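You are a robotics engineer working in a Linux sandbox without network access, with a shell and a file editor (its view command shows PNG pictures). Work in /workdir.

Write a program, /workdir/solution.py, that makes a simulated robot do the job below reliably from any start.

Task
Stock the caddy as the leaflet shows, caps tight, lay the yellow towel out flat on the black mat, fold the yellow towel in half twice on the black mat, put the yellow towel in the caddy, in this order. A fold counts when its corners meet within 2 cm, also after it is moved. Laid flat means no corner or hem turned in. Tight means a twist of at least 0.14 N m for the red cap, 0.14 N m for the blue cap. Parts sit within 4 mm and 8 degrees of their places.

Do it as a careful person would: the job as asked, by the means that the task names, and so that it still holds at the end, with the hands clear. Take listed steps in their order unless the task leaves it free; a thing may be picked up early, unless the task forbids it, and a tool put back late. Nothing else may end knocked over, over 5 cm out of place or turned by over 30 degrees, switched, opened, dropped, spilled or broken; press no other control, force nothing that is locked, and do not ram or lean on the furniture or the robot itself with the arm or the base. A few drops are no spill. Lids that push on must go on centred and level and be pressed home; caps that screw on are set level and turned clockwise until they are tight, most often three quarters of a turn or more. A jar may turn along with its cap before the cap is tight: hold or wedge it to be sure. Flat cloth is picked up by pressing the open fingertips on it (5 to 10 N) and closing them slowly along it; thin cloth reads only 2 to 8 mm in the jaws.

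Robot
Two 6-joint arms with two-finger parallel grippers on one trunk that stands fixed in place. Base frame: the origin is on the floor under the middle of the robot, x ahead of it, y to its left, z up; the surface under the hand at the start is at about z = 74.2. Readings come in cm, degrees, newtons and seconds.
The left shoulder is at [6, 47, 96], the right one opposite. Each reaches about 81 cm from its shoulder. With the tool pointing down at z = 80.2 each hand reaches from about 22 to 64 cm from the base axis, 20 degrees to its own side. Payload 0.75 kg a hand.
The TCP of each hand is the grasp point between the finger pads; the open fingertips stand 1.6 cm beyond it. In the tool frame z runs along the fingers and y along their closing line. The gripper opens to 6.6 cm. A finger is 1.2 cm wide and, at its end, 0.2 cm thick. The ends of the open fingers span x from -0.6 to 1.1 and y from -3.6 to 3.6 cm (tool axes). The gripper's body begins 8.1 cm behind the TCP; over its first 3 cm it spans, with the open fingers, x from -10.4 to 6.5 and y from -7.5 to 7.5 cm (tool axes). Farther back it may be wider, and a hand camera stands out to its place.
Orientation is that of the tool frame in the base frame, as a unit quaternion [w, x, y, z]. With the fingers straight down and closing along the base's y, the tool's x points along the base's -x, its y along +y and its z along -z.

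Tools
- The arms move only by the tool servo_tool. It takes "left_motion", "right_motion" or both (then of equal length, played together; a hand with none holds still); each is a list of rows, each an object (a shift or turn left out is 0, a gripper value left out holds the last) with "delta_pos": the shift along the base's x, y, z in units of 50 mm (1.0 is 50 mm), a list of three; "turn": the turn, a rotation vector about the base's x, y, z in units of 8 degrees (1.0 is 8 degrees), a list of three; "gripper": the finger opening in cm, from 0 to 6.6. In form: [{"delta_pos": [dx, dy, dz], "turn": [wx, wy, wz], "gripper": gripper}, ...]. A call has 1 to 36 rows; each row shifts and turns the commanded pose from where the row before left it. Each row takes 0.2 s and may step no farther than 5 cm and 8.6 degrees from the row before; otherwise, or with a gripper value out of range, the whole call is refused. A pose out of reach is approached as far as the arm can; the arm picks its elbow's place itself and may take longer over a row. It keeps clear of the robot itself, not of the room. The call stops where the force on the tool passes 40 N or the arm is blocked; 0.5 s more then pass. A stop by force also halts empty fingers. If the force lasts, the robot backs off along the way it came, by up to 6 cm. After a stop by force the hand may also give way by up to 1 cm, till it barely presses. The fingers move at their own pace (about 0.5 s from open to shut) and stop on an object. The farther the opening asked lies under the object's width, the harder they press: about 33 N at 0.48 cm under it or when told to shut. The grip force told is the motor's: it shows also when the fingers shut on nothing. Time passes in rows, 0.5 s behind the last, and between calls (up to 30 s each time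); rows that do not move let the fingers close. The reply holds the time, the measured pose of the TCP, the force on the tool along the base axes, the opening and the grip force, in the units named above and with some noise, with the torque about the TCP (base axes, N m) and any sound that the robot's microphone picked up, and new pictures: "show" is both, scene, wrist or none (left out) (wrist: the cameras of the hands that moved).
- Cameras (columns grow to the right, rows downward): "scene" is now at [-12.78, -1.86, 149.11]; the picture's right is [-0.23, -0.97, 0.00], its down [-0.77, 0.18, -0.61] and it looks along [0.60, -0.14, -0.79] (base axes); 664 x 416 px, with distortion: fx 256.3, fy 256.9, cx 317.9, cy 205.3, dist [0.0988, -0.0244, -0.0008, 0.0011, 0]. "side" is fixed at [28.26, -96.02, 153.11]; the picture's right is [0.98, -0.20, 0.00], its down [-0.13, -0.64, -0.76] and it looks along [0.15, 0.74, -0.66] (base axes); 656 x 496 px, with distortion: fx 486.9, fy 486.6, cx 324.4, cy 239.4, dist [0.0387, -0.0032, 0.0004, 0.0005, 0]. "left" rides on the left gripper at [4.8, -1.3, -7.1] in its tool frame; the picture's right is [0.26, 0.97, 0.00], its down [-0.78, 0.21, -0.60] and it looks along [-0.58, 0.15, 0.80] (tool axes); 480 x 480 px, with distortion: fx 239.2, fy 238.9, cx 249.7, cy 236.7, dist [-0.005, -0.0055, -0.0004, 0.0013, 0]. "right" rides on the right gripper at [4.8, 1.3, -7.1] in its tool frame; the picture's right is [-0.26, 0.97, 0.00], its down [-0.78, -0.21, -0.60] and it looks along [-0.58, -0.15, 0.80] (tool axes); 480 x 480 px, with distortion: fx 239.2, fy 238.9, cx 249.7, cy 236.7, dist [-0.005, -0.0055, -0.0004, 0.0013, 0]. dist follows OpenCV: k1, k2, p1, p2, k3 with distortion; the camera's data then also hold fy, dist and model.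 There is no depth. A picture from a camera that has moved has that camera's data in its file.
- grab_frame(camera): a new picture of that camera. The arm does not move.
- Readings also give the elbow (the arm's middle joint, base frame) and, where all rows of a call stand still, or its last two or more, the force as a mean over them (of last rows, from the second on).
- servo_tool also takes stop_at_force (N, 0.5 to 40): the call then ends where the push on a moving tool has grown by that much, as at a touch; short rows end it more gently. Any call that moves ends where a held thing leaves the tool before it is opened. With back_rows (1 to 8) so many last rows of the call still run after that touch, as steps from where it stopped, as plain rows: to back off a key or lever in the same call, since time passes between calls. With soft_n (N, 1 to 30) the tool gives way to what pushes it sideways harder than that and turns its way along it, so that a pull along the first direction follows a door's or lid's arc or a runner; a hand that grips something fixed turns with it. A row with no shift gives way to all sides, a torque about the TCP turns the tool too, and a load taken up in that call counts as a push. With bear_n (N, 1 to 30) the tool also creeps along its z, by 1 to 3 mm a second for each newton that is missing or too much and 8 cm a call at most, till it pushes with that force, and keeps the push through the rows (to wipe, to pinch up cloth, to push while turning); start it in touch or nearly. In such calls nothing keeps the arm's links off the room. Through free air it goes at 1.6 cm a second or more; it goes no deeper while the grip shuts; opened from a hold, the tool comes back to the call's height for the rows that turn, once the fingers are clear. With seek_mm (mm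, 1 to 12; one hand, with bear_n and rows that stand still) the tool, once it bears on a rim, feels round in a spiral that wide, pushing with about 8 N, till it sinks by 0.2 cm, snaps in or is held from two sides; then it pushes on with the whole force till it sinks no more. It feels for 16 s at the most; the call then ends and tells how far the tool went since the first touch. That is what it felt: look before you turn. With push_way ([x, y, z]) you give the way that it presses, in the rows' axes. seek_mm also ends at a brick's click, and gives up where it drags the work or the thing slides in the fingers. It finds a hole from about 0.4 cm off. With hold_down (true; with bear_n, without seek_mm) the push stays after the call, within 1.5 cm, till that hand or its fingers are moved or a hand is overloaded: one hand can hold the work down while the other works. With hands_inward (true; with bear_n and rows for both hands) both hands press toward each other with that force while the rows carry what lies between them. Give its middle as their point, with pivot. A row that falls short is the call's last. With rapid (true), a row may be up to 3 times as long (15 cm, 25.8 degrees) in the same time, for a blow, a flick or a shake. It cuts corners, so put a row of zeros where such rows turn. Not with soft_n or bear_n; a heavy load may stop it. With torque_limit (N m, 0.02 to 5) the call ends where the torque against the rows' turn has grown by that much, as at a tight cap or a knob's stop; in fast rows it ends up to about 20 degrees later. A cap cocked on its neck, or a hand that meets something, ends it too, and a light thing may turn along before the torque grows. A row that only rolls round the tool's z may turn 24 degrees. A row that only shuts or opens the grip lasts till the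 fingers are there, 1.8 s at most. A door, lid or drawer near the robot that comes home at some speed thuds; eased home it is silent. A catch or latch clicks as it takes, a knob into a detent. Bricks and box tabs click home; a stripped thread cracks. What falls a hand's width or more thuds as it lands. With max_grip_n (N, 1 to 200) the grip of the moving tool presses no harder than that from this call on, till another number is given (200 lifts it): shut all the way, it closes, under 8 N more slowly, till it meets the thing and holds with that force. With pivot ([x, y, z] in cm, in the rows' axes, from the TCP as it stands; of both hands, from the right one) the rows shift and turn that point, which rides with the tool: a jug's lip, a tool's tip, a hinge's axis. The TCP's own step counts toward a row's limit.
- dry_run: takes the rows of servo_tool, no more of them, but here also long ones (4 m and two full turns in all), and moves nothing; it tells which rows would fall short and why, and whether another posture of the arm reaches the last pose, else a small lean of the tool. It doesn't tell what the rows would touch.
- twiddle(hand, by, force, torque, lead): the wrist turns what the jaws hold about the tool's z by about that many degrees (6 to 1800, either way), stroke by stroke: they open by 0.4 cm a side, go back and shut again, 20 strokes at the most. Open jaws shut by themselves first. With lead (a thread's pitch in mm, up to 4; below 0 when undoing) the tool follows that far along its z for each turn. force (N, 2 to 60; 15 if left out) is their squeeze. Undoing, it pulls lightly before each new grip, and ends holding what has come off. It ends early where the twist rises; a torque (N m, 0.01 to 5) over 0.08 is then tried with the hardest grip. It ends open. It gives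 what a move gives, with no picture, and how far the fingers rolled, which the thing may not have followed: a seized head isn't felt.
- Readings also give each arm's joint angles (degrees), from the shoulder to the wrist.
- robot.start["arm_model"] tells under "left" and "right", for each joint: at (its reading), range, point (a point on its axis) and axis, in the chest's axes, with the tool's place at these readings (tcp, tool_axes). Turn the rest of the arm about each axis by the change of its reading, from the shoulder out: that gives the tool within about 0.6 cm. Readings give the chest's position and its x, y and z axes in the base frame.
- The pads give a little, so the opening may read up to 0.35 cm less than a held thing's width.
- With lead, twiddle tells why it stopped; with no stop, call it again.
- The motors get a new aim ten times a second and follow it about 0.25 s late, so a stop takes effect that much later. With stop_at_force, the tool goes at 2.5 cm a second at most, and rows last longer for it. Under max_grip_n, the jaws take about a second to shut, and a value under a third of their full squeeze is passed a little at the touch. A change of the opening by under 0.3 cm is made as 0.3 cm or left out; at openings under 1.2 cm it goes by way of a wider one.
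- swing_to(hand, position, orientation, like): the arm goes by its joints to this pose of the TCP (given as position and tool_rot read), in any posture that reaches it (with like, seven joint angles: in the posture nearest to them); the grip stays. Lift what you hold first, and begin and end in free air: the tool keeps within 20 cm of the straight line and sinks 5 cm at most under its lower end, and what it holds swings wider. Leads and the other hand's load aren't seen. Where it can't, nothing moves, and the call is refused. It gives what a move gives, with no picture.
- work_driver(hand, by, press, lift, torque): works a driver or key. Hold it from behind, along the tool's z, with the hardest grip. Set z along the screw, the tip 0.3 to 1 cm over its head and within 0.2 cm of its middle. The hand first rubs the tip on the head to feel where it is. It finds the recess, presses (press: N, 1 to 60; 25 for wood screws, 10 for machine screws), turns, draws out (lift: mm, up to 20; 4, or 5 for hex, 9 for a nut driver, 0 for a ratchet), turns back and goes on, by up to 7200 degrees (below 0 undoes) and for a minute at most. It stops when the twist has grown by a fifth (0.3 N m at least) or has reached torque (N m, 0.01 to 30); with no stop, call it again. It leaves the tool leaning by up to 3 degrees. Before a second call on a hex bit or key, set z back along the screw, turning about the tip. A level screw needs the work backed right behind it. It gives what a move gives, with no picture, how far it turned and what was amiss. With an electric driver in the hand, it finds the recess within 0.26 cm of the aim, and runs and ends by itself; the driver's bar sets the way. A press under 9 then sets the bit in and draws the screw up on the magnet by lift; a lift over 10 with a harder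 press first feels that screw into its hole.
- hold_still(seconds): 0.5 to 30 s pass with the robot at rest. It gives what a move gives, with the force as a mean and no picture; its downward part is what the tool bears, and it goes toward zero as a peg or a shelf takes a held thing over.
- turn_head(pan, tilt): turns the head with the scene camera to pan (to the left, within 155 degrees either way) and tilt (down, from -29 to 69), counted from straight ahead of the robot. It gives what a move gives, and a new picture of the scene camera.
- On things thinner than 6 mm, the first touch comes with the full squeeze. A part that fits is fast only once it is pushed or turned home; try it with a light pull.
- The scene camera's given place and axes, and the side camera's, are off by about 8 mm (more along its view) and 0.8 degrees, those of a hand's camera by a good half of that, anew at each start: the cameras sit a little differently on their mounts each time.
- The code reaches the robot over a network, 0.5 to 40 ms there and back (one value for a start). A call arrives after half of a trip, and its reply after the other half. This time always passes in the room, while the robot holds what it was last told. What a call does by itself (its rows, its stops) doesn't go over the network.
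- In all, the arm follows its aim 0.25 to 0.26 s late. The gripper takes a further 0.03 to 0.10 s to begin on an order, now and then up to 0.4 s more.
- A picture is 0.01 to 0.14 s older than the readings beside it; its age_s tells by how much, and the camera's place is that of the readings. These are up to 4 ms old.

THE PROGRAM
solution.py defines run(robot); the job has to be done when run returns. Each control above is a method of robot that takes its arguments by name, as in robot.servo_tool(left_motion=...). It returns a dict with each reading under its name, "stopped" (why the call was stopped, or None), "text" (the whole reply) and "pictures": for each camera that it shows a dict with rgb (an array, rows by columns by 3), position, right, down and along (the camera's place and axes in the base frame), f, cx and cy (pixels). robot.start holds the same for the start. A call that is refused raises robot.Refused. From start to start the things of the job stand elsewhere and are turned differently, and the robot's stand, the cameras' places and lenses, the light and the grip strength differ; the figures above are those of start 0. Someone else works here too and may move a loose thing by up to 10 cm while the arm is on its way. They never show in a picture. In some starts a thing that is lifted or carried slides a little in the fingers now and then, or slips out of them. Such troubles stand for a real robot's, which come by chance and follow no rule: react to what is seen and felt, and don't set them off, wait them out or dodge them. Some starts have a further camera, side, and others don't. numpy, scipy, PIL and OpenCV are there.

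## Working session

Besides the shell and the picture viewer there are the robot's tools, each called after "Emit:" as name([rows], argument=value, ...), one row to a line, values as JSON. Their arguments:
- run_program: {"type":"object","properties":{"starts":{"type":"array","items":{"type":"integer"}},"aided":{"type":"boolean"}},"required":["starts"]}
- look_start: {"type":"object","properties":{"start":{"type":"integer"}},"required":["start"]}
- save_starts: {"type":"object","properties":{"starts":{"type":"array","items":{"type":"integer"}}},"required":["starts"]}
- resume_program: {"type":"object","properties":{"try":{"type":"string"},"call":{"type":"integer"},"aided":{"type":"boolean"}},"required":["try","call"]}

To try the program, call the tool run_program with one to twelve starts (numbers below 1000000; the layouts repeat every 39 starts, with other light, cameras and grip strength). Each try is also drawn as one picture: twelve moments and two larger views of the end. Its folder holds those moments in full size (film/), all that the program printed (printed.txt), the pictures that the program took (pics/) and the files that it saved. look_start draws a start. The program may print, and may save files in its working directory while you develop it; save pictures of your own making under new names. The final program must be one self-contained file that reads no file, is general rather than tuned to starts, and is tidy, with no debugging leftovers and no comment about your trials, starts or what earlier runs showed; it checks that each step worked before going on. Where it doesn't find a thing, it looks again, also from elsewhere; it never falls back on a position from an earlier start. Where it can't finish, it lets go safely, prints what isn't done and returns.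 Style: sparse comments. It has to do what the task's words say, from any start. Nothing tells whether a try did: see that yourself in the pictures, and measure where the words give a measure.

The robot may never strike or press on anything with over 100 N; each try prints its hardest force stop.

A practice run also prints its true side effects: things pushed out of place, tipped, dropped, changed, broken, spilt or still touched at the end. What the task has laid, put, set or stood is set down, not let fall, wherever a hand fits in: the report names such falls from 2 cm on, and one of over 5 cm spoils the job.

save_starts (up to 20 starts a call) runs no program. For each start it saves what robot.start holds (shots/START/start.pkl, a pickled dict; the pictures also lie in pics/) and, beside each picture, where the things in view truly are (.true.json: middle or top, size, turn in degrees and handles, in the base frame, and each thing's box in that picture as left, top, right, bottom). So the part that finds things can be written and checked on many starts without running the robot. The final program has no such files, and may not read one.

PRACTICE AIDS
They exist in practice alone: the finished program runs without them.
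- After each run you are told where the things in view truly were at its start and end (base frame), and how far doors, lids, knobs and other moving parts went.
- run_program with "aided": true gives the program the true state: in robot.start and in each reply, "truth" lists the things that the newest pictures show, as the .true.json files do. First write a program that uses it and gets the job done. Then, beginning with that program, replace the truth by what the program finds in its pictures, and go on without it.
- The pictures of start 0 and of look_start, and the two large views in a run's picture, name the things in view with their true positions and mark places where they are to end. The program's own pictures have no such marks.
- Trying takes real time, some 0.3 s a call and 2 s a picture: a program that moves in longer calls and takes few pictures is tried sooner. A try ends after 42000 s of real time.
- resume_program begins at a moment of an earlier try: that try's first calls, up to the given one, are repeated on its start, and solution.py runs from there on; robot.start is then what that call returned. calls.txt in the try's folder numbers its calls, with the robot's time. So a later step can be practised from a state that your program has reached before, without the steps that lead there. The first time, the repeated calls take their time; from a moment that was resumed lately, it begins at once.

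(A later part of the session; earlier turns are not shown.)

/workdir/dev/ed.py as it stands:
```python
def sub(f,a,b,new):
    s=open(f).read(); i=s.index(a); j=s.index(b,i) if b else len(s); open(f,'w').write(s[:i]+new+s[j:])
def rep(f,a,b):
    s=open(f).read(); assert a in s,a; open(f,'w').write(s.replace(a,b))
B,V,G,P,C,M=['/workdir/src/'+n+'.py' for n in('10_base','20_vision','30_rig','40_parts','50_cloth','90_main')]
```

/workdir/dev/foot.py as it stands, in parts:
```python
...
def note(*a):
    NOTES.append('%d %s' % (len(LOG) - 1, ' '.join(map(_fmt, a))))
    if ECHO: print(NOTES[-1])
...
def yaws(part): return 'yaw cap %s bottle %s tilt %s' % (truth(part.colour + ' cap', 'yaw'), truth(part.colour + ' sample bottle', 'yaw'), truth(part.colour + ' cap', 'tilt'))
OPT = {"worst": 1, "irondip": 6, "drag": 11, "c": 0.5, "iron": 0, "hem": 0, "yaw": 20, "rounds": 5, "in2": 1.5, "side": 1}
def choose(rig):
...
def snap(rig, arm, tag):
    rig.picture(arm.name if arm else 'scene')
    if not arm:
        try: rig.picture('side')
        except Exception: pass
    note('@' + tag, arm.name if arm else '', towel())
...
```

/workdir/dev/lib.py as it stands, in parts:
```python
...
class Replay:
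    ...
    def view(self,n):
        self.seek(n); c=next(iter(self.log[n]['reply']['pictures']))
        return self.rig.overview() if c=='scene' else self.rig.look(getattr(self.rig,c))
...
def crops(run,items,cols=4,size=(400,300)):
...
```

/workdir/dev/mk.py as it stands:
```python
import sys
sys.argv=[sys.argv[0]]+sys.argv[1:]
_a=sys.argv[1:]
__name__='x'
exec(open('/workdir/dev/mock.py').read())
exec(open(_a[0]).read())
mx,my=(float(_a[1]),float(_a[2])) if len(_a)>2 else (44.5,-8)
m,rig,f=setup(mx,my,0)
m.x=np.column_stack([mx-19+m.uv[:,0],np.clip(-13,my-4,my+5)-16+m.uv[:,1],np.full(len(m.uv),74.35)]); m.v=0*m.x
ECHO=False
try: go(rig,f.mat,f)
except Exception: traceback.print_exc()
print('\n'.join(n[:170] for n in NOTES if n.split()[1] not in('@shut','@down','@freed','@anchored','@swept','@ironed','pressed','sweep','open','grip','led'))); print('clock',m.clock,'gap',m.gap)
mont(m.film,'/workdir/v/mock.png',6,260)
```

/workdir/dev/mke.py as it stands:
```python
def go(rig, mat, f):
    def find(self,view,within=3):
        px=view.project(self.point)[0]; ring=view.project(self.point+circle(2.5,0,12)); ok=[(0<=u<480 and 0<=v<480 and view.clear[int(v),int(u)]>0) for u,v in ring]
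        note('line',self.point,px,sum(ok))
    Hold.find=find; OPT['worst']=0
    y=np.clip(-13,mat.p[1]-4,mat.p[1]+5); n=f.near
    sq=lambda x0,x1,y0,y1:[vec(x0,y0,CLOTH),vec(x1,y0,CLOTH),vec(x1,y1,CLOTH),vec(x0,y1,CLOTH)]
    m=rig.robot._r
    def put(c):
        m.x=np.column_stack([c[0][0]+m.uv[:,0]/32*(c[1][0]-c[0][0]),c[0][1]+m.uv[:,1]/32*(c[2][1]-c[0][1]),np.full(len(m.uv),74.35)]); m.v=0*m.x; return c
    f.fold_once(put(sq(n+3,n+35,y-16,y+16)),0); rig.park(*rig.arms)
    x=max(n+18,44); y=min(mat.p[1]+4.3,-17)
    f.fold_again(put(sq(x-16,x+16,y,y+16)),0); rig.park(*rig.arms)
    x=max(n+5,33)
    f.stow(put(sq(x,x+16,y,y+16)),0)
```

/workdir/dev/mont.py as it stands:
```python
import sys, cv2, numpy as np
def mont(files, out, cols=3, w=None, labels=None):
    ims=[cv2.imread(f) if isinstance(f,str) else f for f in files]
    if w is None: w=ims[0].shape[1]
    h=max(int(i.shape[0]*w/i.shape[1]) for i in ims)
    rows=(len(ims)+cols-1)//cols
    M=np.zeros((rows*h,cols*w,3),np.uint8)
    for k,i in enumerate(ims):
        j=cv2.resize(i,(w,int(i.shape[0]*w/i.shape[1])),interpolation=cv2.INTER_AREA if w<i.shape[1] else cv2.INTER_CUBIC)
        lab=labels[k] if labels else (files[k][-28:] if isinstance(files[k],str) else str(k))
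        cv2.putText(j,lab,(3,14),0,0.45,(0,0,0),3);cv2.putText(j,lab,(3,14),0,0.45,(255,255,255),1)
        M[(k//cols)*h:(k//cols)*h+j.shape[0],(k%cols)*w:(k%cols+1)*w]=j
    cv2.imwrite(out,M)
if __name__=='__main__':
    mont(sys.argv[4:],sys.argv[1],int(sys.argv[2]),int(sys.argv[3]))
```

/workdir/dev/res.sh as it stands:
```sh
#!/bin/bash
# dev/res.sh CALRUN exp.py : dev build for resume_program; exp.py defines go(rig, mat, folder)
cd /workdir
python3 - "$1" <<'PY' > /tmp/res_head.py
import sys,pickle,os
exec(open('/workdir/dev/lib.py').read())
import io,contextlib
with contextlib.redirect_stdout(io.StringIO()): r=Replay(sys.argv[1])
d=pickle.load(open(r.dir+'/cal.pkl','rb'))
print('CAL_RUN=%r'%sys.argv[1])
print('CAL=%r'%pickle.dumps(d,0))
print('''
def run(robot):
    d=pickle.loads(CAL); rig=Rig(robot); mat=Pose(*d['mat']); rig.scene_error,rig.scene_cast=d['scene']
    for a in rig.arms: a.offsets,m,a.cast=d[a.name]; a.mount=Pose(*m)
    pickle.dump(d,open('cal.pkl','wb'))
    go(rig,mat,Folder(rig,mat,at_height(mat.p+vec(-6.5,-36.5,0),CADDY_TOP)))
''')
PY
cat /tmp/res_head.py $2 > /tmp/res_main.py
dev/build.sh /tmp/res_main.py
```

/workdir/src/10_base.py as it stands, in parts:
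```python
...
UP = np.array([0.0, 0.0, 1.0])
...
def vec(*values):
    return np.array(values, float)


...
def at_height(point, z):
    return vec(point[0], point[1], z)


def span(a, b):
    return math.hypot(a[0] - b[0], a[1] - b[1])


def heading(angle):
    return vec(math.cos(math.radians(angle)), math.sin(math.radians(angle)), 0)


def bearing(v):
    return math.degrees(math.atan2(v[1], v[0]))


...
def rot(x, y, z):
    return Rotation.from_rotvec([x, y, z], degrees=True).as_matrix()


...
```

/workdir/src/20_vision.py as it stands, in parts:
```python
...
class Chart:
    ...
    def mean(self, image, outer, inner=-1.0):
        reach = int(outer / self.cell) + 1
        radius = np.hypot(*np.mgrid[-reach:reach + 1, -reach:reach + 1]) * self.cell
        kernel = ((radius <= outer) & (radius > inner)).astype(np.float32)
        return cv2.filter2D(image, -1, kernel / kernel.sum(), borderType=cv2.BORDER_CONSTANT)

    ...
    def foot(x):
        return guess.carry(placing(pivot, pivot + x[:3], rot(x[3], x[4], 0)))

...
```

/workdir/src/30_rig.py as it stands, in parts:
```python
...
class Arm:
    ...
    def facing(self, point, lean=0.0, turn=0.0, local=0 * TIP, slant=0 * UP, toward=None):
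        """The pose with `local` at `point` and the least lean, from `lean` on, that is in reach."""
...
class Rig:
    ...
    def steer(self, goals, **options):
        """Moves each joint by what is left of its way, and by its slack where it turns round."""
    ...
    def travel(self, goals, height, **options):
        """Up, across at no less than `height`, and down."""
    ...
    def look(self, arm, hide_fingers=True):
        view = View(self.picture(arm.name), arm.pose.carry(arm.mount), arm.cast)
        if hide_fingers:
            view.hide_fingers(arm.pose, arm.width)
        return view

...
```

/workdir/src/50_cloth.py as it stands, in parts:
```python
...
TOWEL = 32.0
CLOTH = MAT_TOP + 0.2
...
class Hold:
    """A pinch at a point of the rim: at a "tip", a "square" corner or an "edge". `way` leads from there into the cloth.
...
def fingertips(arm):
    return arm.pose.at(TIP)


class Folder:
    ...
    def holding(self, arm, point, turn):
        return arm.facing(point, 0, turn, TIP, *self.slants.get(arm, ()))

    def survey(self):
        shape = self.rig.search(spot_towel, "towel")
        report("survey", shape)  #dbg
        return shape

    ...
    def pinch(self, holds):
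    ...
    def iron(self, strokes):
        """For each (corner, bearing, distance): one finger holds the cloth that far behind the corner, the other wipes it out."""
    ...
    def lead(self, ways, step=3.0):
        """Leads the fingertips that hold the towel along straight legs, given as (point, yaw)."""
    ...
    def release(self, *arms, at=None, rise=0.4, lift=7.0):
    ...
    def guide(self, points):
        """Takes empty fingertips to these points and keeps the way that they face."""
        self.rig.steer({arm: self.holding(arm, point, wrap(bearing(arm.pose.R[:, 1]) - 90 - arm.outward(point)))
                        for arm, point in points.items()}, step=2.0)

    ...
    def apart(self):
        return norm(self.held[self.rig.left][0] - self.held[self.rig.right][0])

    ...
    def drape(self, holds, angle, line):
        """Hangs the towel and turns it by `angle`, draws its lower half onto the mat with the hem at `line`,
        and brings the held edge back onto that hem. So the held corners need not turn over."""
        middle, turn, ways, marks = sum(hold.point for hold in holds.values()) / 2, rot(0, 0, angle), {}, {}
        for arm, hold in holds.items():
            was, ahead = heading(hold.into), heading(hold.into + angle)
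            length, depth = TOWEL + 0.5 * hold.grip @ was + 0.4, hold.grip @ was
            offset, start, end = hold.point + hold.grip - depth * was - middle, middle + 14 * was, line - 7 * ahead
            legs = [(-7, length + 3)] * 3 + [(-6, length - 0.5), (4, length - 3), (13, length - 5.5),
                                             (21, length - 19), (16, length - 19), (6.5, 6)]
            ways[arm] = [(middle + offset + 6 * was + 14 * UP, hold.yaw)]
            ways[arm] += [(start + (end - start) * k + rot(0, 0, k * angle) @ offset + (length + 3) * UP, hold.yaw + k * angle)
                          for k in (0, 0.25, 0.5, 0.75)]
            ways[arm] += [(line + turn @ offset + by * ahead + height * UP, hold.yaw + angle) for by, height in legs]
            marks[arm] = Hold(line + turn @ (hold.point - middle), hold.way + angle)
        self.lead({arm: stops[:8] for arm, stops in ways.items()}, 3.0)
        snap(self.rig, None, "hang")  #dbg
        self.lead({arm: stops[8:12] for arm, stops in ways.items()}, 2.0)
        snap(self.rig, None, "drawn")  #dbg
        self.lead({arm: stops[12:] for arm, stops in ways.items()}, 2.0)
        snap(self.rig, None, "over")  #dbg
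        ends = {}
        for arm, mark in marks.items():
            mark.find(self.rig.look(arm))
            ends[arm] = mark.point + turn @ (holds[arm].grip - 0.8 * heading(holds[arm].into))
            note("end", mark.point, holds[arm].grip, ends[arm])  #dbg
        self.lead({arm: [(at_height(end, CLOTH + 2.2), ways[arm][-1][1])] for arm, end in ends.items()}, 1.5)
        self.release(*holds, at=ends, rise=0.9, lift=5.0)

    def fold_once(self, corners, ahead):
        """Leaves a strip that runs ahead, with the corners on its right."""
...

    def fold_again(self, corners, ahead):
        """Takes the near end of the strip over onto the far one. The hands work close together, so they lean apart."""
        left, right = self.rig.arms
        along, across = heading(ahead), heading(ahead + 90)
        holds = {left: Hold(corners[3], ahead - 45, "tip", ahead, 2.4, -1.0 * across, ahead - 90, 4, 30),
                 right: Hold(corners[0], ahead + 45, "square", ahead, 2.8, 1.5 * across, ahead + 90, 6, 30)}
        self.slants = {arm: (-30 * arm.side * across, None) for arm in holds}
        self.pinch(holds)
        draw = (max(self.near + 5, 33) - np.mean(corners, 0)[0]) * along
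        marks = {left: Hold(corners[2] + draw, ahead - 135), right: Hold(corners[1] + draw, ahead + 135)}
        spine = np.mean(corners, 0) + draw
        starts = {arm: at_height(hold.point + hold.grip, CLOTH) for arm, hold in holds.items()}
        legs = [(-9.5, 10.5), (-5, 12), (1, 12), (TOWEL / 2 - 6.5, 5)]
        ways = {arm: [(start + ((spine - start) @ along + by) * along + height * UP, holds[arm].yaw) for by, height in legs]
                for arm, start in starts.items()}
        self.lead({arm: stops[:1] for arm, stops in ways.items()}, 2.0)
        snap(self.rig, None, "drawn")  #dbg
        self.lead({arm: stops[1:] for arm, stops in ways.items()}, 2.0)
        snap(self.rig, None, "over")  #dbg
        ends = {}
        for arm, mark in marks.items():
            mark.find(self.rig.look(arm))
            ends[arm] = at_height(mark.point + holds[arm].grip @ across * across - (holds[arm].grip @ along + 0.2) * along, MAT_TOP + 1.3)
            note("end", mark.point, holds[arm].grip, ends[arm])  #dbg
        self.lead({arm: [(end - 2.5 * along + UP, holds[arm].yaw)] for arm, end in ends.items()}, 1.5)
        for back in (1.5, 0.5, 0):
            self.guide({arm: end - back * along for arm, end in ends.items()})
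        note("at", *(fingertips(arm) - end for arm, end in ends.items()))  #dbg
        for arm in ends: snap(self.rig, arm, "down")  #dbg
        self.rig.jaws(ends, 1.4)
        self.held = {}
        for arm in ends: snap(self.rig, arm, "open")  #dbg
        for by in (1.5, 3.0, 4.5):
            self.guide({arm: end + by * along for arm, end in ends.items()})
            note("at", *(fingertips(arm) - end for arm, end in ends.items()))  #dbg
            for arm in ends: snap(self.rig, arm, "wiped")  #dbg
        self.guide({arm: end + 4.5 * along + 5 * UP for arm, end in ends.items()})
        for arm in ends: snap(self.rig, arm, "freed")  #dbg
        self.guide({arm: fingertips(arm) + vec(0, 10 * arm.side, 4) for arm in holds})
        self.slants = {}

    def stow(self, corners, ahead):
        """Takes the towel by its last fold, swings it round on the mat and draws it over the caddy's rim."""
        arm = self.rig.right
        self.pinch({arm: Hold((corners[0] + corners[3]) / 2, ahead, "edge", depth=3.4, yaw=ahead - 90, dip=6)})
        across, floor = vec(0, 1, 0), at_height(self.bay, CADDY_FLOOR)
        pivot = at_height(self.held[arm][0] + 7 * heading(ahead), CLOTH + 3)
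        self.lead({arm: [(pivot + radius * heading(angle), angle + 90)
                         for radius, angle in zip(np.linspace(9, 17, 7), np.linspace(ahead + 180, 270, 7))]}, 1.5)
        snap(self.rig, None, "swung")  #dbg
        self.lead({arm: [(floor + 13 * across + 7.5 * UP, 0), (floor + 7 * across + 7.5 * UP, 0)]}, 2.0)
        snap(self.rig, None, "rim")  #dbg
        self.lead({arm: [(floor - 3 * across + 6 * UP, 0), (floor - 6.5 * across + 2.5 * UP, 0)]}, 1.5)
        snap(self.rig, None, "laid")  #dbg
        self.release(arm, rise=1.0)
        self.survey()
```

View /workdir/v/a.png

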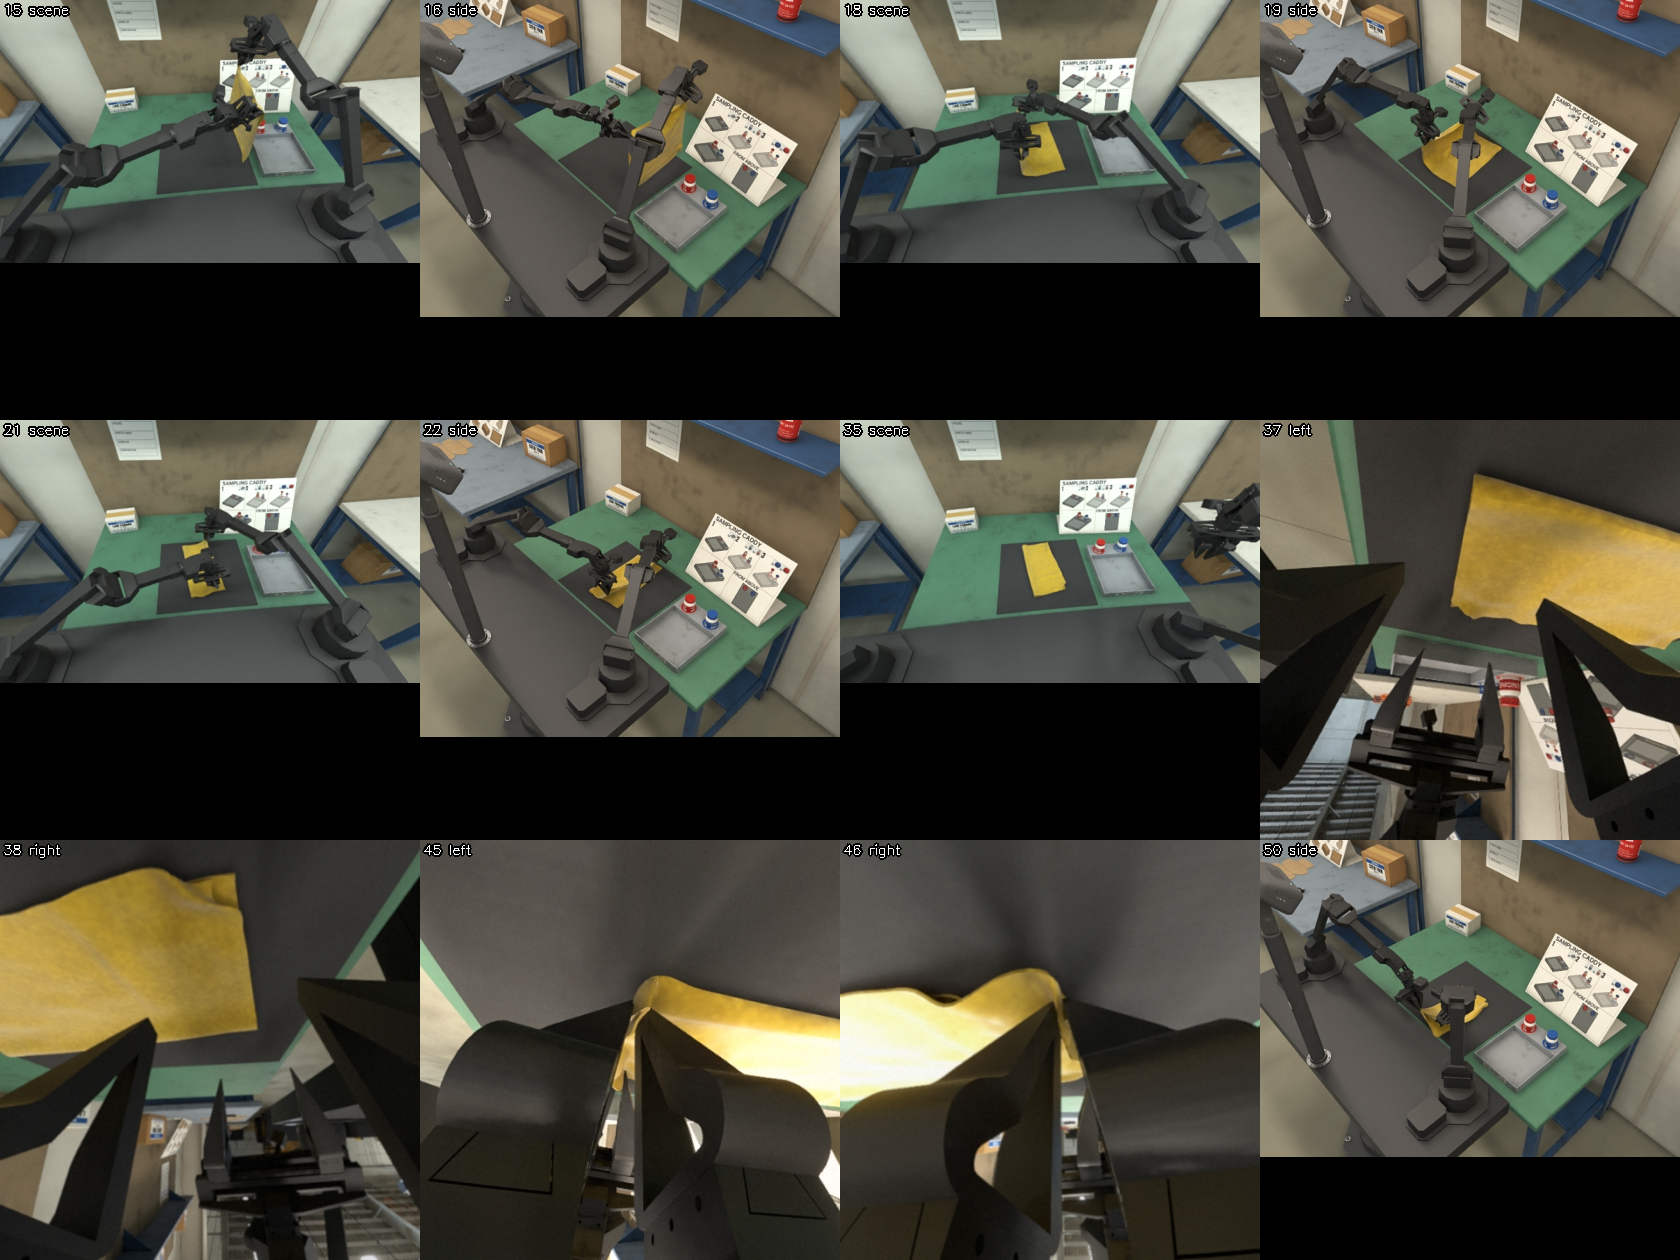

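```bash
cd /workdir; python3 - <<'E'
exec(open('/workdir/dev/lib.py').read())
r=Replay('025_start10')
ims=[]
def cr(n,box,k):
    im=r.view(n).rgb if hasattr(r.view(n),'rgb') else None
    return im
import glob
fs=sorted(glob.glob('/workdir/runs/025_start10/pics/*'))
print([f.split('/')[-1] for f in fs if f.endswith(('.png','.jpg'))][-70:])
E
sed -n 1,80p dev/lib.py
```

```text
['406_scene.png', '407_scene.png', '409_left.png', '410_right.png', '417_left.png', '418_right.png', '421_scene.png', '422_side.png', '424_scene.png', '425_side.png', '427_scene.png', '428_side.png', '429_left.png', '430_right.png', '434_left.png', '435_right.png', '438_left.png', '439_right.png', '441_scene.png', '443_left.png', '444_right.png', '451_left.png', '452_right.png', '455_scene.png', '456_side.png', '458_scene.png', '459_side.png', '460_left.png', '461_right.png', '466_left.png', '467_right.png', '469_left.png', '470_right.png', '472_left.png', '473_right.png', '475_left.png', '476_right.png', '478_left.png', '479_right.png', '481_left.png', '482_right.png', '485_scene.png', '487_right.png', '489_right.png', '496_right.png', '499_scene.png', '500_side.png', '502_scene.png', '503_side.png', '505_scene.png', '506_side.png', '509_right.png', '512_right.png', '514_scene.png']
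import sys, glob, pickle, json, os
sys.path.insert(0,'/workdir/dev')
from mont import mont
for _f in sorted(glob.glob('/workdir/src/[1-8]*.py')):
    exec(compile(open(_f).read(),_f,'exec'))
np.set_printoptions(suppress=True,precision=2,linewidth=200)
def rawpose(p): return Pose(np.array(p['position'],float),Rotation.from_matrix(np.column_stack([p['right'],p['down'],p['along']])).as_matrix())
def rawview(p): return View(p,rawpose(p),colour_cast(p['rgb']))
def shot(s): return pickle.load(open(f'/workdir/shots/{s}/start.pkl','rb'))
def truths(s,c='scene'): return {t['name']:t for t in json.load(open(f'/workdir/shots/{s}/pics/000_{c}.true.json'))['things']}
def show(v): return np.ascontiguousarray(np.clip(v.rgb[...,::-1],0,255).astype(np.uint8))
def dots(im,px,col=(0,255,255),r=1):
    for a in np.asarray(px).reshape(-1,2):
        if abs(a).max()<5000: cv2.circle(im,(int(a[0]*16),int(a[1]*16)),r*12,col,-1,cv2.LINE_AA,4)
    return im
_run_=None
def run(robot): pass
exec(compile(open('/workdir/dev/foot.py').read(),'foot','exec'))
ECHO=True
class Replay:
    Refused=RuntimeError
    def __init__(self,name,quiet=True):
        global ECHO
        self.dir=f'/workdir/runs/{name}'; self.log=pickle.load(open(self.dir+'/log.pkl','rb')); self.n=0
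        self.files={}
        for c in('left','right','scene','side'):
            ns=[n for n,e in enumerate(self.log) if c in e['reply']['pictures']]; fs=sorted(glob.glob(f'{self.dir}/pics/*_{c}.png'),key=lambda f:int(os.path.basename(f).split('_')[0]))
            assert len(ns)==len(fs),(c,len(ns),len(fs))
            for n,f in zip(ns,fs): self.files[n,c]=f
        self.start=self.reply(0); TRUTH.clear(); LOG.append({})
        self.rig=Rig(self); ECHO=not quiet
        f=self.dir+'/cal.pkl'
        if os.path.exists(f):
            d=pickle.load(open(f,'rb')); self.mat=Pose(*d['mat']); self.rig.scene_error,self.rig.scene_cast=d['scene']
            for a in self.rig.arms: a.offsets,m,a.cast=d[a.name]; a.mount=Pose(*m)
        else:
            self.mat=self.rig.calibrate(); d={'mat':tuple(self.mat),'scene':(self.rig.scene_error,self.rig.scene_cast)}
            for a in self.rig.arms: d[a.name]=(a.offsets,tuple(a.mount),a.cast)
            pickle.dump(d,open(f,'wb'))
        ECHO=True
    def reply(self,n):
        r=dict(self.log[n]['reply']); r['pictures']={c:{**p,'rgb':np.ascontiguousarray(cv2.imread(self.files[n,c])[...,::-1])} for c,p in r['pictures'].items()}
        for t in r.get('truth') or []: TRUTH[t['name']]=t
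        return r
    def __getattr__(self,name):
        def call(**k):
            self.n+=1; LOG.append({}); return self.reply(self.n)
        return call
    def seek(self,n):
        """state just before call n"""
        k=n-1
        while 'left_position' not in self.log[k]['reply']: k-=1
        self.rig.note(self.log[k]['reply']); self.n=n-1
        for e in self.log[:n]:
            for t in e['reply'].get('truth') or []: TRUTH[t['name']]=t
    def view(self,n):
        self.seek(n); c=next(iter(self.log[n]['reply']['pictures']))
        return self.rig.overview() if c=='scene' else self.rig.look(getattr(self.rig,c))
    def grabs(self,cam=None): return [n for n,e in enumerate(self.log) if e['call']=='grab_frame' and cam in(None,e['args']['camera'])]
def draw(v,edges,col=(0,255,255),im=None):
    im=show(v) if im is None else im
    for e in edges: dots(im,e[2],col)
    return im
def crops(run,items,cols=4,size=(400,300)):
    r=Replay(run); ims=[]
    for it in items:
        n,box=(it,None) if isinstance(it,int) else it
        (c,f),=[(c,f) for (k,c),f in r.files.items() if k==n]
        im=cv2.imread(f); box=box or {'scene':(220,160,480,355),'side':(150,130,470,370)}.get(c,(0,0,480,360))
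        im=cv2.resize(im[box[1]:box[3],box[0]:box[2]],size,interpolation=cv2.INTER_CUBIC); cv2.putText(im,f'{n} {c}',(4,14),0,.5,(255,255,255),1); ims.append(im)
    ims+=[0*ims[0]]*(-len(ims)%cols)
    cv2.imwrite('/workdir/v/a.png',np.vstack([np.hstack(ims[i:i+cols]) for i in range(0,len(ims),cols)]))
```

```bash
cd /workdir; python3 - <<'E'
exec(open('/workdir/dev/lib.py').read())
crops('025_start10',[(18,(270,170,430,290)),(19,(270,190,450,325)),23,24,(35,(270,170,430,290)),32,33,37],4,(420,315))
E
```

```text
(no output)
```

View /workdir/v/a.png

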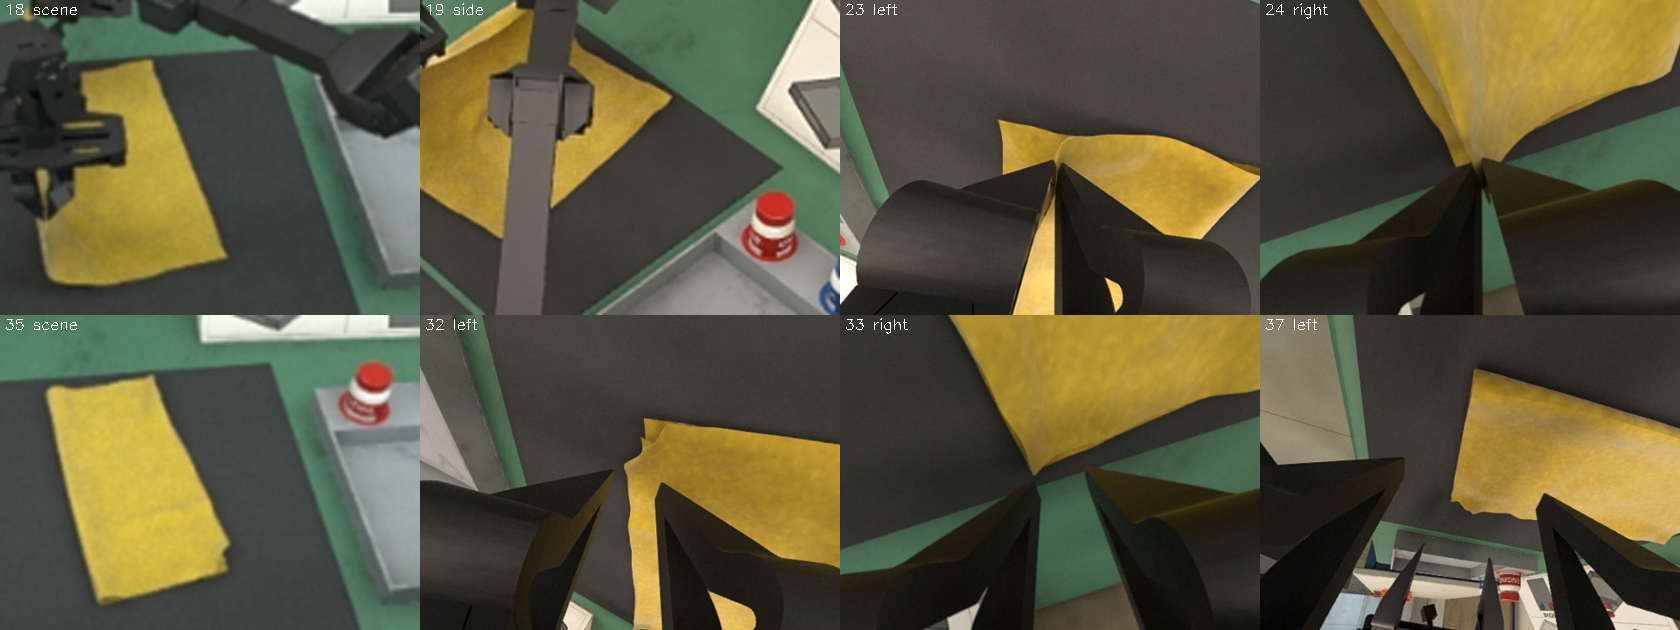

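```bash
cd /workdir
python3 - <<'E'
exec(open('/workdir/dev/ed.py').read())
rep(C,'''            length, depth = TOWEL + 0.5 * hold.grip @ was + 0.4, hold.grip @ was
            offset, start, end = hold.point + hold.grip - depth * was - middle, middle + 14 * was, line - 7 * ahead
            legs = [(-7, length + 3)] * 3 + [(-6, length - 0.5), (4, length - 3), (13, length - 5.5),
                                             (21, length - 19), (16, length - 19), (6.5, 6)]
''','''            depth = hold.grip @ was
            length, offset = TOWEL + 1.4 - depth, hold.point + hold.grip - depth * was - middle
            start, end = middle + 14 * was, line - 7 * ahead
            legs = [(-7, length + 3)] * 3 + [(-6, length - 0.5), (3, length - 3), (11, length - 6.5), (22, 16.5),
                                             (20, 12), (15, 12), (6.5, 6)]
''')
rep(C,'stops[8:12]','stops[8:13]'); rep(C,'stops[12:]','stops[13:]')
sub(C,'''        ends = {}
        for arm, mark in marks.items():
            mark.find(self.rig.look(arm))
            ends[arm] = mark.point + turn''','''        self.lead({arm: [(at_height(end, CLOTH + 2.2)''','''        for arm, mark in marks.items():
            mark.find(self.rig.look(arm))
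        one, other = (mark.point for mark in marks.values())
        first, second = (hold.point for hold in holds.values())
        turn = rot(0, 0, bearing(one - other) - bearing(first - second))
        ends = {arm: (one + other) / 2 + turn @ (hold.point + hold.grip - 0.9 * heading(hold.into) - middle) for arm, hold in holds.items()}
        note("ends", *ends.values())  #dbg
''')
sub(C,'    def fold_again','    def stow','''    def fold_again(self, corners, ahead):
        """Takes the near end of the strip over onto the far one. The hands work close together, so they lean apart."""
        left, right = self.rig.arms
        along, across = heading(ahead), heading(ahead + 90)
        holds = {right: Hold(corners[0], ahead + 45, "square", ahead, OPT["depth"], OPT["aside"] * across, ahead + 90, OPT["dip"]),
                 left: Hold(corners[3], ahead - 45, "tip", ahead, 2.4, -1.0 * across, ahead - 90, 4, 33)}
        self.pinch({right: holds[right]})
        self.lead({right: [(at_height(self.held[right][0], CLOTH + 4), None)]})
        snap(self.rig, right, "lifted")  #dbg
        self.slants = {arm: (-34 * arm.side * across, None) for arm in holds}
        self.lead({right: [(at_height(self.held[right][0], CLOTH + 3), ahead + 90)]})
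        self.rig.steer({right: self.holding(right, *self.held[right])})
        snap(self.rig, right, "leant")  #dbg
        self.pinch({left: holds[left]})
        draw = (max(self.near + 5, 33) - np.mean(corners, 0)[0]) * along
        marks = {left: Hold(corners[2] + draw, ahead - 135), right: Hold(corners[1] + draw, ahead + 135)}
        spine = np.mean(corners, 0) + draw
        starts = {arm: at_height(hold.point + hold.grip, CLOTH) for arm, hold in holds.items()}
        legs = [(-10.5, 10.5), (-5, 12), (1, 12), (TOWEL / 2 - 6, 5.5)]
        ways = {arm: [(start + ((spine - start) @ along + by) * along + height * UP, holds[arm].yaw) for by, height in legs]
                for arm, start in starts.items()}
        self.lead({arm: stops[:1] for arm, stops in ways.items()}, 2.0)
        snap(self.rig, None, "drawn")  #dbg
        self.lead({arm: stops[1:] for arm, stops in ways.items()}, 2.0)
        snap(self.rig, None, "over")  #dbg
        ends = {}
        for arm, mark in marks.items():
            mark.find(self.rig.look(arm))
            ends[arm] = mark.point + holds[arm].grip @ across * across - OPT["short"] * along
            note("end", mark.point, holds[arm].grip, ends[arm])  #dbg
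        self.lead({arm: [(at_height(end, CLOTH + 3), holds[arm].yaw)] for arm, end in ends.items()}, 1.5)
        self.release(*holds, at=ends, rise=1.3, lift=5.0)
        self.guide({arm: fingertips(arm) + vec(0, 10 * arm.side, 4) for arm in holds})
        self.slants = {}

''')
rep('/workdir/dev/foot.py','OPT = {"worst": 1,','OPT = {"worst": 1, "depth": 3.3, "aside": 2.6, "dip": 7, "short": 1.5,')
E
python3 dev/mk.py dev/mke.py 49.5 -23 2>&1 | cut -c1-150 | grep -v '@'
cat > dev/e11.py <<'E'
def go(rig, mat, f):
    right = rig.right
    corners, ahead = f.survey().corners()
    f.fold_again(corners, ahead)
    corners, ahead = f.survey().corners()
    note("quarter", vec(*(span(corners[k - 1], corners[k]) for k in range(4))), ahead, *corners)
    rig.travel({right: right.facing(at_height(corners[1] + vec(0, 2, 0), 82))}, 90); snap(rig, right, 'end')
    OPT["irondip"] = 1.5
    f.iron({right: (corners[1] + 2.0 * heading(ahead + 90), ahead, 4.0)})
    corners, ahead = f.survey().corners()
    f.stow(corners, ahead)
E
dev/res.sh 010_start10 dev/e11.py
```

```text
2 line [31.50 -2.00 74.40] [244.73 114.59] 12
3 line [31.50 -34.00 74.40] [234.29 159.68] 12
19 line [30.50 -18.70 74.40] [181.26 93.14] 12
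20 line [62.50 -18.70 74.40] [128.90 185.31] 12
20 ends [31.70 -17.20 74.40] [61.30 -17.20 74.40]
34 line [30.50 -18.70 74.40] [267.55 80.09] 12
49 line [30.50 -2.70 74.40] [253.01 59.48] 10
62 line [49.50 -2.70 74.40] [398.98 115.68] 12
62 end [49.50 -2.70 74.40] [2.63 -1.37 0.00] [48.00 -4.07 74.40]
63 line [49.50 -18.70 74.40] [78.01 91.30] 11
63 end [49.50 -18.70 74.40] [3.30 2.60 0.00] [48.00 -16.10 74.40]
76 line [33.50 -10.70 74.40] [213.67 146.92] 12
clock 109.50000000000777 gap (np.float64(2.506173240278486), array([32. ,  3.3, 92.5]), array([60.63,  2.42, 92.1 ]))
1438 solution.py
```

Emit:
resume_program(try="025_start10", call=35, aided=true)

```text
start 10: the program ran to its end; ended at 56 s after 2 calls; force stops 0; side effects: none; picture: runs/026_start10/film.png
truly, at the start (base frame, cm): red sample bottle middle [35.8, 30.6, 78.3], turned -122.0 degrees; blue sample bottle middle [26.2, 40.3, 78.3], turned 93.0 degrees; red cap middle [39.5, 40.9, 74.8], turned 38.0 degrees; blue cap middle [34.9, 22.8, 74.8], turned 152.0 degrees; yellow towel middle [56.1, 29.8, 76.0], its own corners [[50.7, 27.7, 74.1], [54.9, 18.0, 74.1], [56.7, 20.4, 75.0], [50.5, 41.0, 74.1]], 20% lying open; black mat top [44.5, -8.0, 74.2], turned -90.0 degrees; caddy top [38.0, -44.5, 74.4], turned -90.0 degrees
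truly, at the end (base frame, cm): red sample bottle middle [28.4, 0.4, 78.5], turned -143.0 degrees; blue sample bottle middle [26.2, 40.3, 78.3], turned 93.0 degrees; red cap middle [39.5, 40.9, 74.8], turned 38.0 degrees; blue cap middle [34.9, 22.8, 74.8], turned 152.0 degrees; yellow towel middle [56.1, 29.8, 76.0], its own corners [[50.7, 27.7, 74.1], [54.9, 18.0, 74.1], [56.7, 20.4, 75.0], [50.5, 41.0, 74.1]], 20% lying open; black mat top [44.5, -8.0, 74.2], turned -90.0 degrees; caddy top [38.0, -44.5, 74.4], turned -90.0 degrees; caddy middle [41.5, -44.5, 75.8], turned -90.0 degrees
lution.py", line 1062, in pinch
    rig.travel({arm: hold.pose(arm).raised(7) for arm, hold in missing.items()}, 88, grip=WIDE_OPEN)
                     ~~~~~~~~~^^^^^
  File "solution.py", line 992, in pose
    raise Failure(f"the {arm.name} hand can't reach the towel")
<run_path>.Failure: the right hand can't reach the towel
```

```bash
cd /workdir; head -3 runs/025_start10/calls.txt | cut -c1-150; cut -c1-210 runs/026_start10/notes.txt
```

```text
1 3.8 s servo_tool
2 4.9 s turn_head
3 8.4 s servo_tool
2 @survey 236.38 open 0.2 top 79.8 own [[50.7,27.7,74.1],[54.9,18.0,74.1],[56.7,20.4,75.0],[50.5,41.0,74.1]]
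2 EXC Traceback (most recent call last):   File "solution.py", line 1433, in run     _run(_Tap(robot))     ~~~~^^^^^^^^^^^^^   File "solution.py", line 1369, in run     go(rig,mat,Folder(rig,mat,at_height(mat.p
```

```bash
cd /workdir; sed -n '360,366p;394,400p' runs/025_start10/calls.txt; wc -l runs/025_start10/calls.txt
```

```text
360 487.7 s grab_frame
361 492.0 s servo_tool
362 492.0 s grab_frame
363 492.0 s grab_frame
364 496.8 s servo_tool
365 496.8 s grab_frame
366 496.9 s grab_frame
394 525.6 s grab_frame
395 525.7 s grab_frame
396 531.4 s servo_tool
397 531.4 s grab_frame
398 536.0 s servo_tool
399 536.0 s grab_frame
400 536.0 s grab_frame
470 runs/025_start10/calls.txt
```

Emit:
resume_program(try="025_start10", call=397, aided=true)

```text
start 10: the program ran to its end; ended at 628 s after 87 calls; force stops 0; side effects: none; picture: runs/027_start10/film.png
truly, at the start (base frame, cm): red sample bottle middle [35.8, 30.6, 78.3], turned -122.0 degrees; blue sample bottle middle [26.2, 40.3, 78.3], turned 93.0 degrees; red cap middle [39.5, 40.9, 74.8], turned 38.0 degrees; blue cap middle [34.9, 22.8, 74.8], turned 152.0 degrees; yellow towel middle [56.1, 29.8, 76.0], its own corners [[50.7, 27.7, 74.1], [54.9, 18.0, 74.1], [56.7, 20.4, 75.0], [50.5, 41.0, 74.1]], 20% lying open; black mat top [44.5, -8.0, 74.2], turned -90.0 degrees; caddy top [38.0, -44.5, 74.4], turned -90.0 degrees
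truly, at the end (base frame, cm): red sample bottle middle [52.7, -38.7, 78.7], turned 128.0 degrees; blue sample bottle middle [52.7, -50.3, 78.7], turned -71.0 degrees; red cap middle [52.7, -38.7, 82.8], turned -138.0 degrees; blue cap middle [52.7, -50.3, 82.9], turned 39.0 degrees; yellow towel middle [37.6, -44.4, 75.0], its own corners [[43.7, -37.3, 76.2], [43.9, -36.2, 75.7], [45.6, -36.5, 74.5], [44.4, -36.1, 74.7]], 26% lying open; black mat top [44.5, -8.0, 74.2], turned -90.0 degrees; caddy top [38.1, -44.5, 74.4], turned -90.0 degrees; caddy middle [41.6, -44.5, 75.8], turned -90.0 degrees
```

```bash
cd /workdir; cut -c1-210 runs/027_start10/notes.txt
```

```text
1 @survey 536.31 open 0.49 top 75.9 own [[32.3,-17.3,74.8],[33.4,-17.3,74.8],[63.4,-12.3,74.5],[63.8,-12.9,74.3]]
3 find [32.70 -18.22 74.40] [-0.30 -0.72 0.00] 2.83 73.62
8 pressed [-0.18 -0.04 -0.49] [33.69 -15.44 74.69]
9 sweep 0.22 anchor slid [-0.06 0.09 -0.09] 
10 @shut right open 0.47 top 76.6 own [[35.5,-16.6,74.4],[35.1,-16.1,75.6],[63.4,-12.3,74.5],[63.8,-12.9,74.3]]
11 grip [3.08 3.08 0.00] 0.22 31.10
12 led [35.06 -15.99 77.95] 0.22
13 @lifted right open 0.47 top 79.2 own [[34.9,-17.6,78.0],[34.8,-16.9,79.2],[63.5,-12.2,74.5],[63.9,-12.8,74.3]]
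14 led [35.44 -15.84 77.22] 0.22
16 @leant right open 0.47 top 78.8 own [[35.0,-16.8,76.2],[34.9,-16.8,77.6],[63.5,-12.2,74.5],[63.9,-12.8,74.3]]
18 find [30.25 -5.45 74.40] [0.00 -2.20 0.00] 7.84 97.85
23 pressed [-0.17 0.11 -0.50] [31.32 -6.46 74.71]
24 sweep 0.26 anchor slid [-0.88 -0.69 0.04] 
25 @shut left open 0.45 top 78.8 own [[34.8,-16.8,76.2],[34.8,-16.9,77.5],[63.1,-11.7,74.6],[63.8,-11.9,74.4]]
26 grip [2.70 -0.78 0.00] 0.26 13.90
27 led [23.51 -17.09 84.31] [22.44 -7.44 82.96] 0.22 0.26
29 @drawn  open 0.43 top 85.9 own [[23.3,-18.4,83.4],[23.3,-18.5,84.7],[50.6,-16.5,74.5],[51.4,-16.6,74.4]]
30 led [43.28 -14.33 79.27] [42.39 -4.47 79.05] 0.22 0.26
32 @over  open 0.28 top 80.8 own [[43.1,-15.6,78.3],[43.0,-15.6,79.6],[50.6,-16.5,74.6],[51.4,-16.6,74.5]]
33 find [50.46 -2.61 74.40] [1.50 -1.50 0.00] 2.73 110.10
33 end [50.46 -2.61 74.40] [2.70 -0.78 0.00] [49.14 -3.97 74.40]
34 find [52.06 -16.76 74.40] [2.10 -1.90 0.00] -1.44 102.15
34 end [52.06 -16.76 74.40] [3.08 3.08 0.00] [50.21 -14.39 74.40]
35 led [48.73 -4.02 76.48] [49.37 -14.34 76.83] 0.22 0.26
38 @down right open 0.24 top 77.0 own [[50.1,-15.7,74.7],[50.0,-15.7,75.8],[50.8,-16.1,74.4],[51.4,-16.6,74.3]]
39 @down left open 0.24 top 77.0 own [[50.1,-15.7,74.7],[50.0,-15.7,75.8],[50.8,-16.1,74.4],[51.4,-16.6,74.3]]
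40 open [0.08 0.12 0.04] [-0.07 -0.10 -0.13]
42 @freed right open 0.26 top 76.7 own [[51.2,-15.3,75.1],[52.1,-15.4,75.7],[50.7,-16.1,74.5],[51.4,-16.6,74.4]]
43 @freed left open 0.26 top 76.7 own [[51.2,-15.3,75.1],[52.1,-15.4,75.7],[50.7,-16.1,74.5],[51.4,-16.6,74.4]]
46 @survey 290.62 open 0.26 top 76.7 own [[51.2,-15.3,75.1],[52.1,-15.4,75.7],[50.7,-16.1,74.5],[51.4,-16.6,74.4]]
46 quarter [16.41 15.00 15.77 16.41] 7.35 [37.75 -20.00 74.40] [52.50 -17.25 74.40] [51.75 -1.50 74.40] [35.50 -3.75 74.40]
48 @end right open 0.26 top 76.7 own [[51.2,-15.3,75.1],[52.1,-15.4,75.7],[50.7,-16.1,74.5],[51.4,-16.6,74.4]]
53 pressed [-0.16 -0.11 -0.62] [48.45 -15.66 74.82]
54 @anchored right open 0.26 top 76.7 own [[51.4,-15.1,75.1],[52.3,-15.1,75.8],[50.8,-15.9,74.4],[51.4,-16.6,74.3]]
55 sweep 6.59 anchor slid [0.10 0.79 0.05] 
56 @swept right open 0.26 top 76.7 own [[52.2,-14.5,75.0],[53.1,-15.4,75.1],[50.8,-15.7,74.4],[51.4,-16.6,74.3]]
58 @ironed right open 0.27 top 76.7 own [[52.2,-14.8,75.0],[53.2,-15.5,74.9],[50.8,-15.8,74.5],[51.4,-16.6,74.3]]
60 @survey 294.81 open 0.27 top 76.7 own [[52.2,-14.8,75.0],[53.2,-15.5,74.9],[50.8,-15.8,74.5],[51.4,-16.6,74.3]]
62 find [35.82 -11.80 74.40] [-0.93 -0.18 0.00] -5.34 182.04
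67 pressed [0.01 0.02 -0.46] [37.04 -11.59 74.65]
68 sweep 0.89 anchor slid [-0.20 0.75 -0.02] 
69 @shut right open 0.25 top 76.9 own [[51.8,-15.0,75.1],[52.9,-15.5,75.1],[50.6,-15.8,74.6],[51.3,-16.6,74.4]]
70 grip [3.33 0.62 0.00] 0.85 15.60
71 led [44.32 -27.12 76.94] 0.81
73 @swung  open 0.24 top 78.6 own [[48.9,-12.8,75.5],[49.6,-12.0,74.7],[49.5,-13.3,74.4],[50.4,-14.1,74.3]]
74 led [37.83 -37.67 81.22] 0.81
76 @rim  open 0.22 top 82.6 own [[44.0,-25.4,75.1],[44.6,-24.4,75.1],[44.7,-25.7,74.4],[45.4,-25.3,74.3]]
77 led [38.21 -51.13 76.91] 0.81
79 @laid  open 0.26 top 78.3 own [[43.7,-37.3,76.2],[43.9,-36.2,75.7],[45.6,-36.5,74.5],[44.4,-36.1,74.7]]
82 @down right open 0.26 top 77.1 own [[43.7,-37.3,76.2],[43.9,-36.2,75.7],[45.6,-36.5,74.5],[44.4,-36.1,74.7]]
83 open [0.18 -0.09 0.04]
85 @freed right open 0.26 top 76.9 own [[43.7,-37.3,76.2],[43.9,-36.2,75.7],[45.6,-36.5,74.5],[44.4,-36.1,74.7]]
87 @survey 267.00 open 0.26 top 76.9 own [[43.7,-37.3,76.2],[43.9,-36.2,75.7],[45.6,-36.5,74.5],[44.4,-36.1,74.7]]
```

```bash
cd /workdir; python3 - <<'E'
exec(open('/workdir/dev/lib.py').read())
S=(270,170,470,320)
crops('027_start10',[10,13,16,25,(29,(230,170,450,335)),(32,(230,170,450,335)),33,34,38,42,48,58,(73,(230,200,450,365)),(76,(230,200,450,365)),(79,(230,200,450,365)),(87,(340,190,480,295))],4,(420,315))
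E
```

```text
(no output)
```

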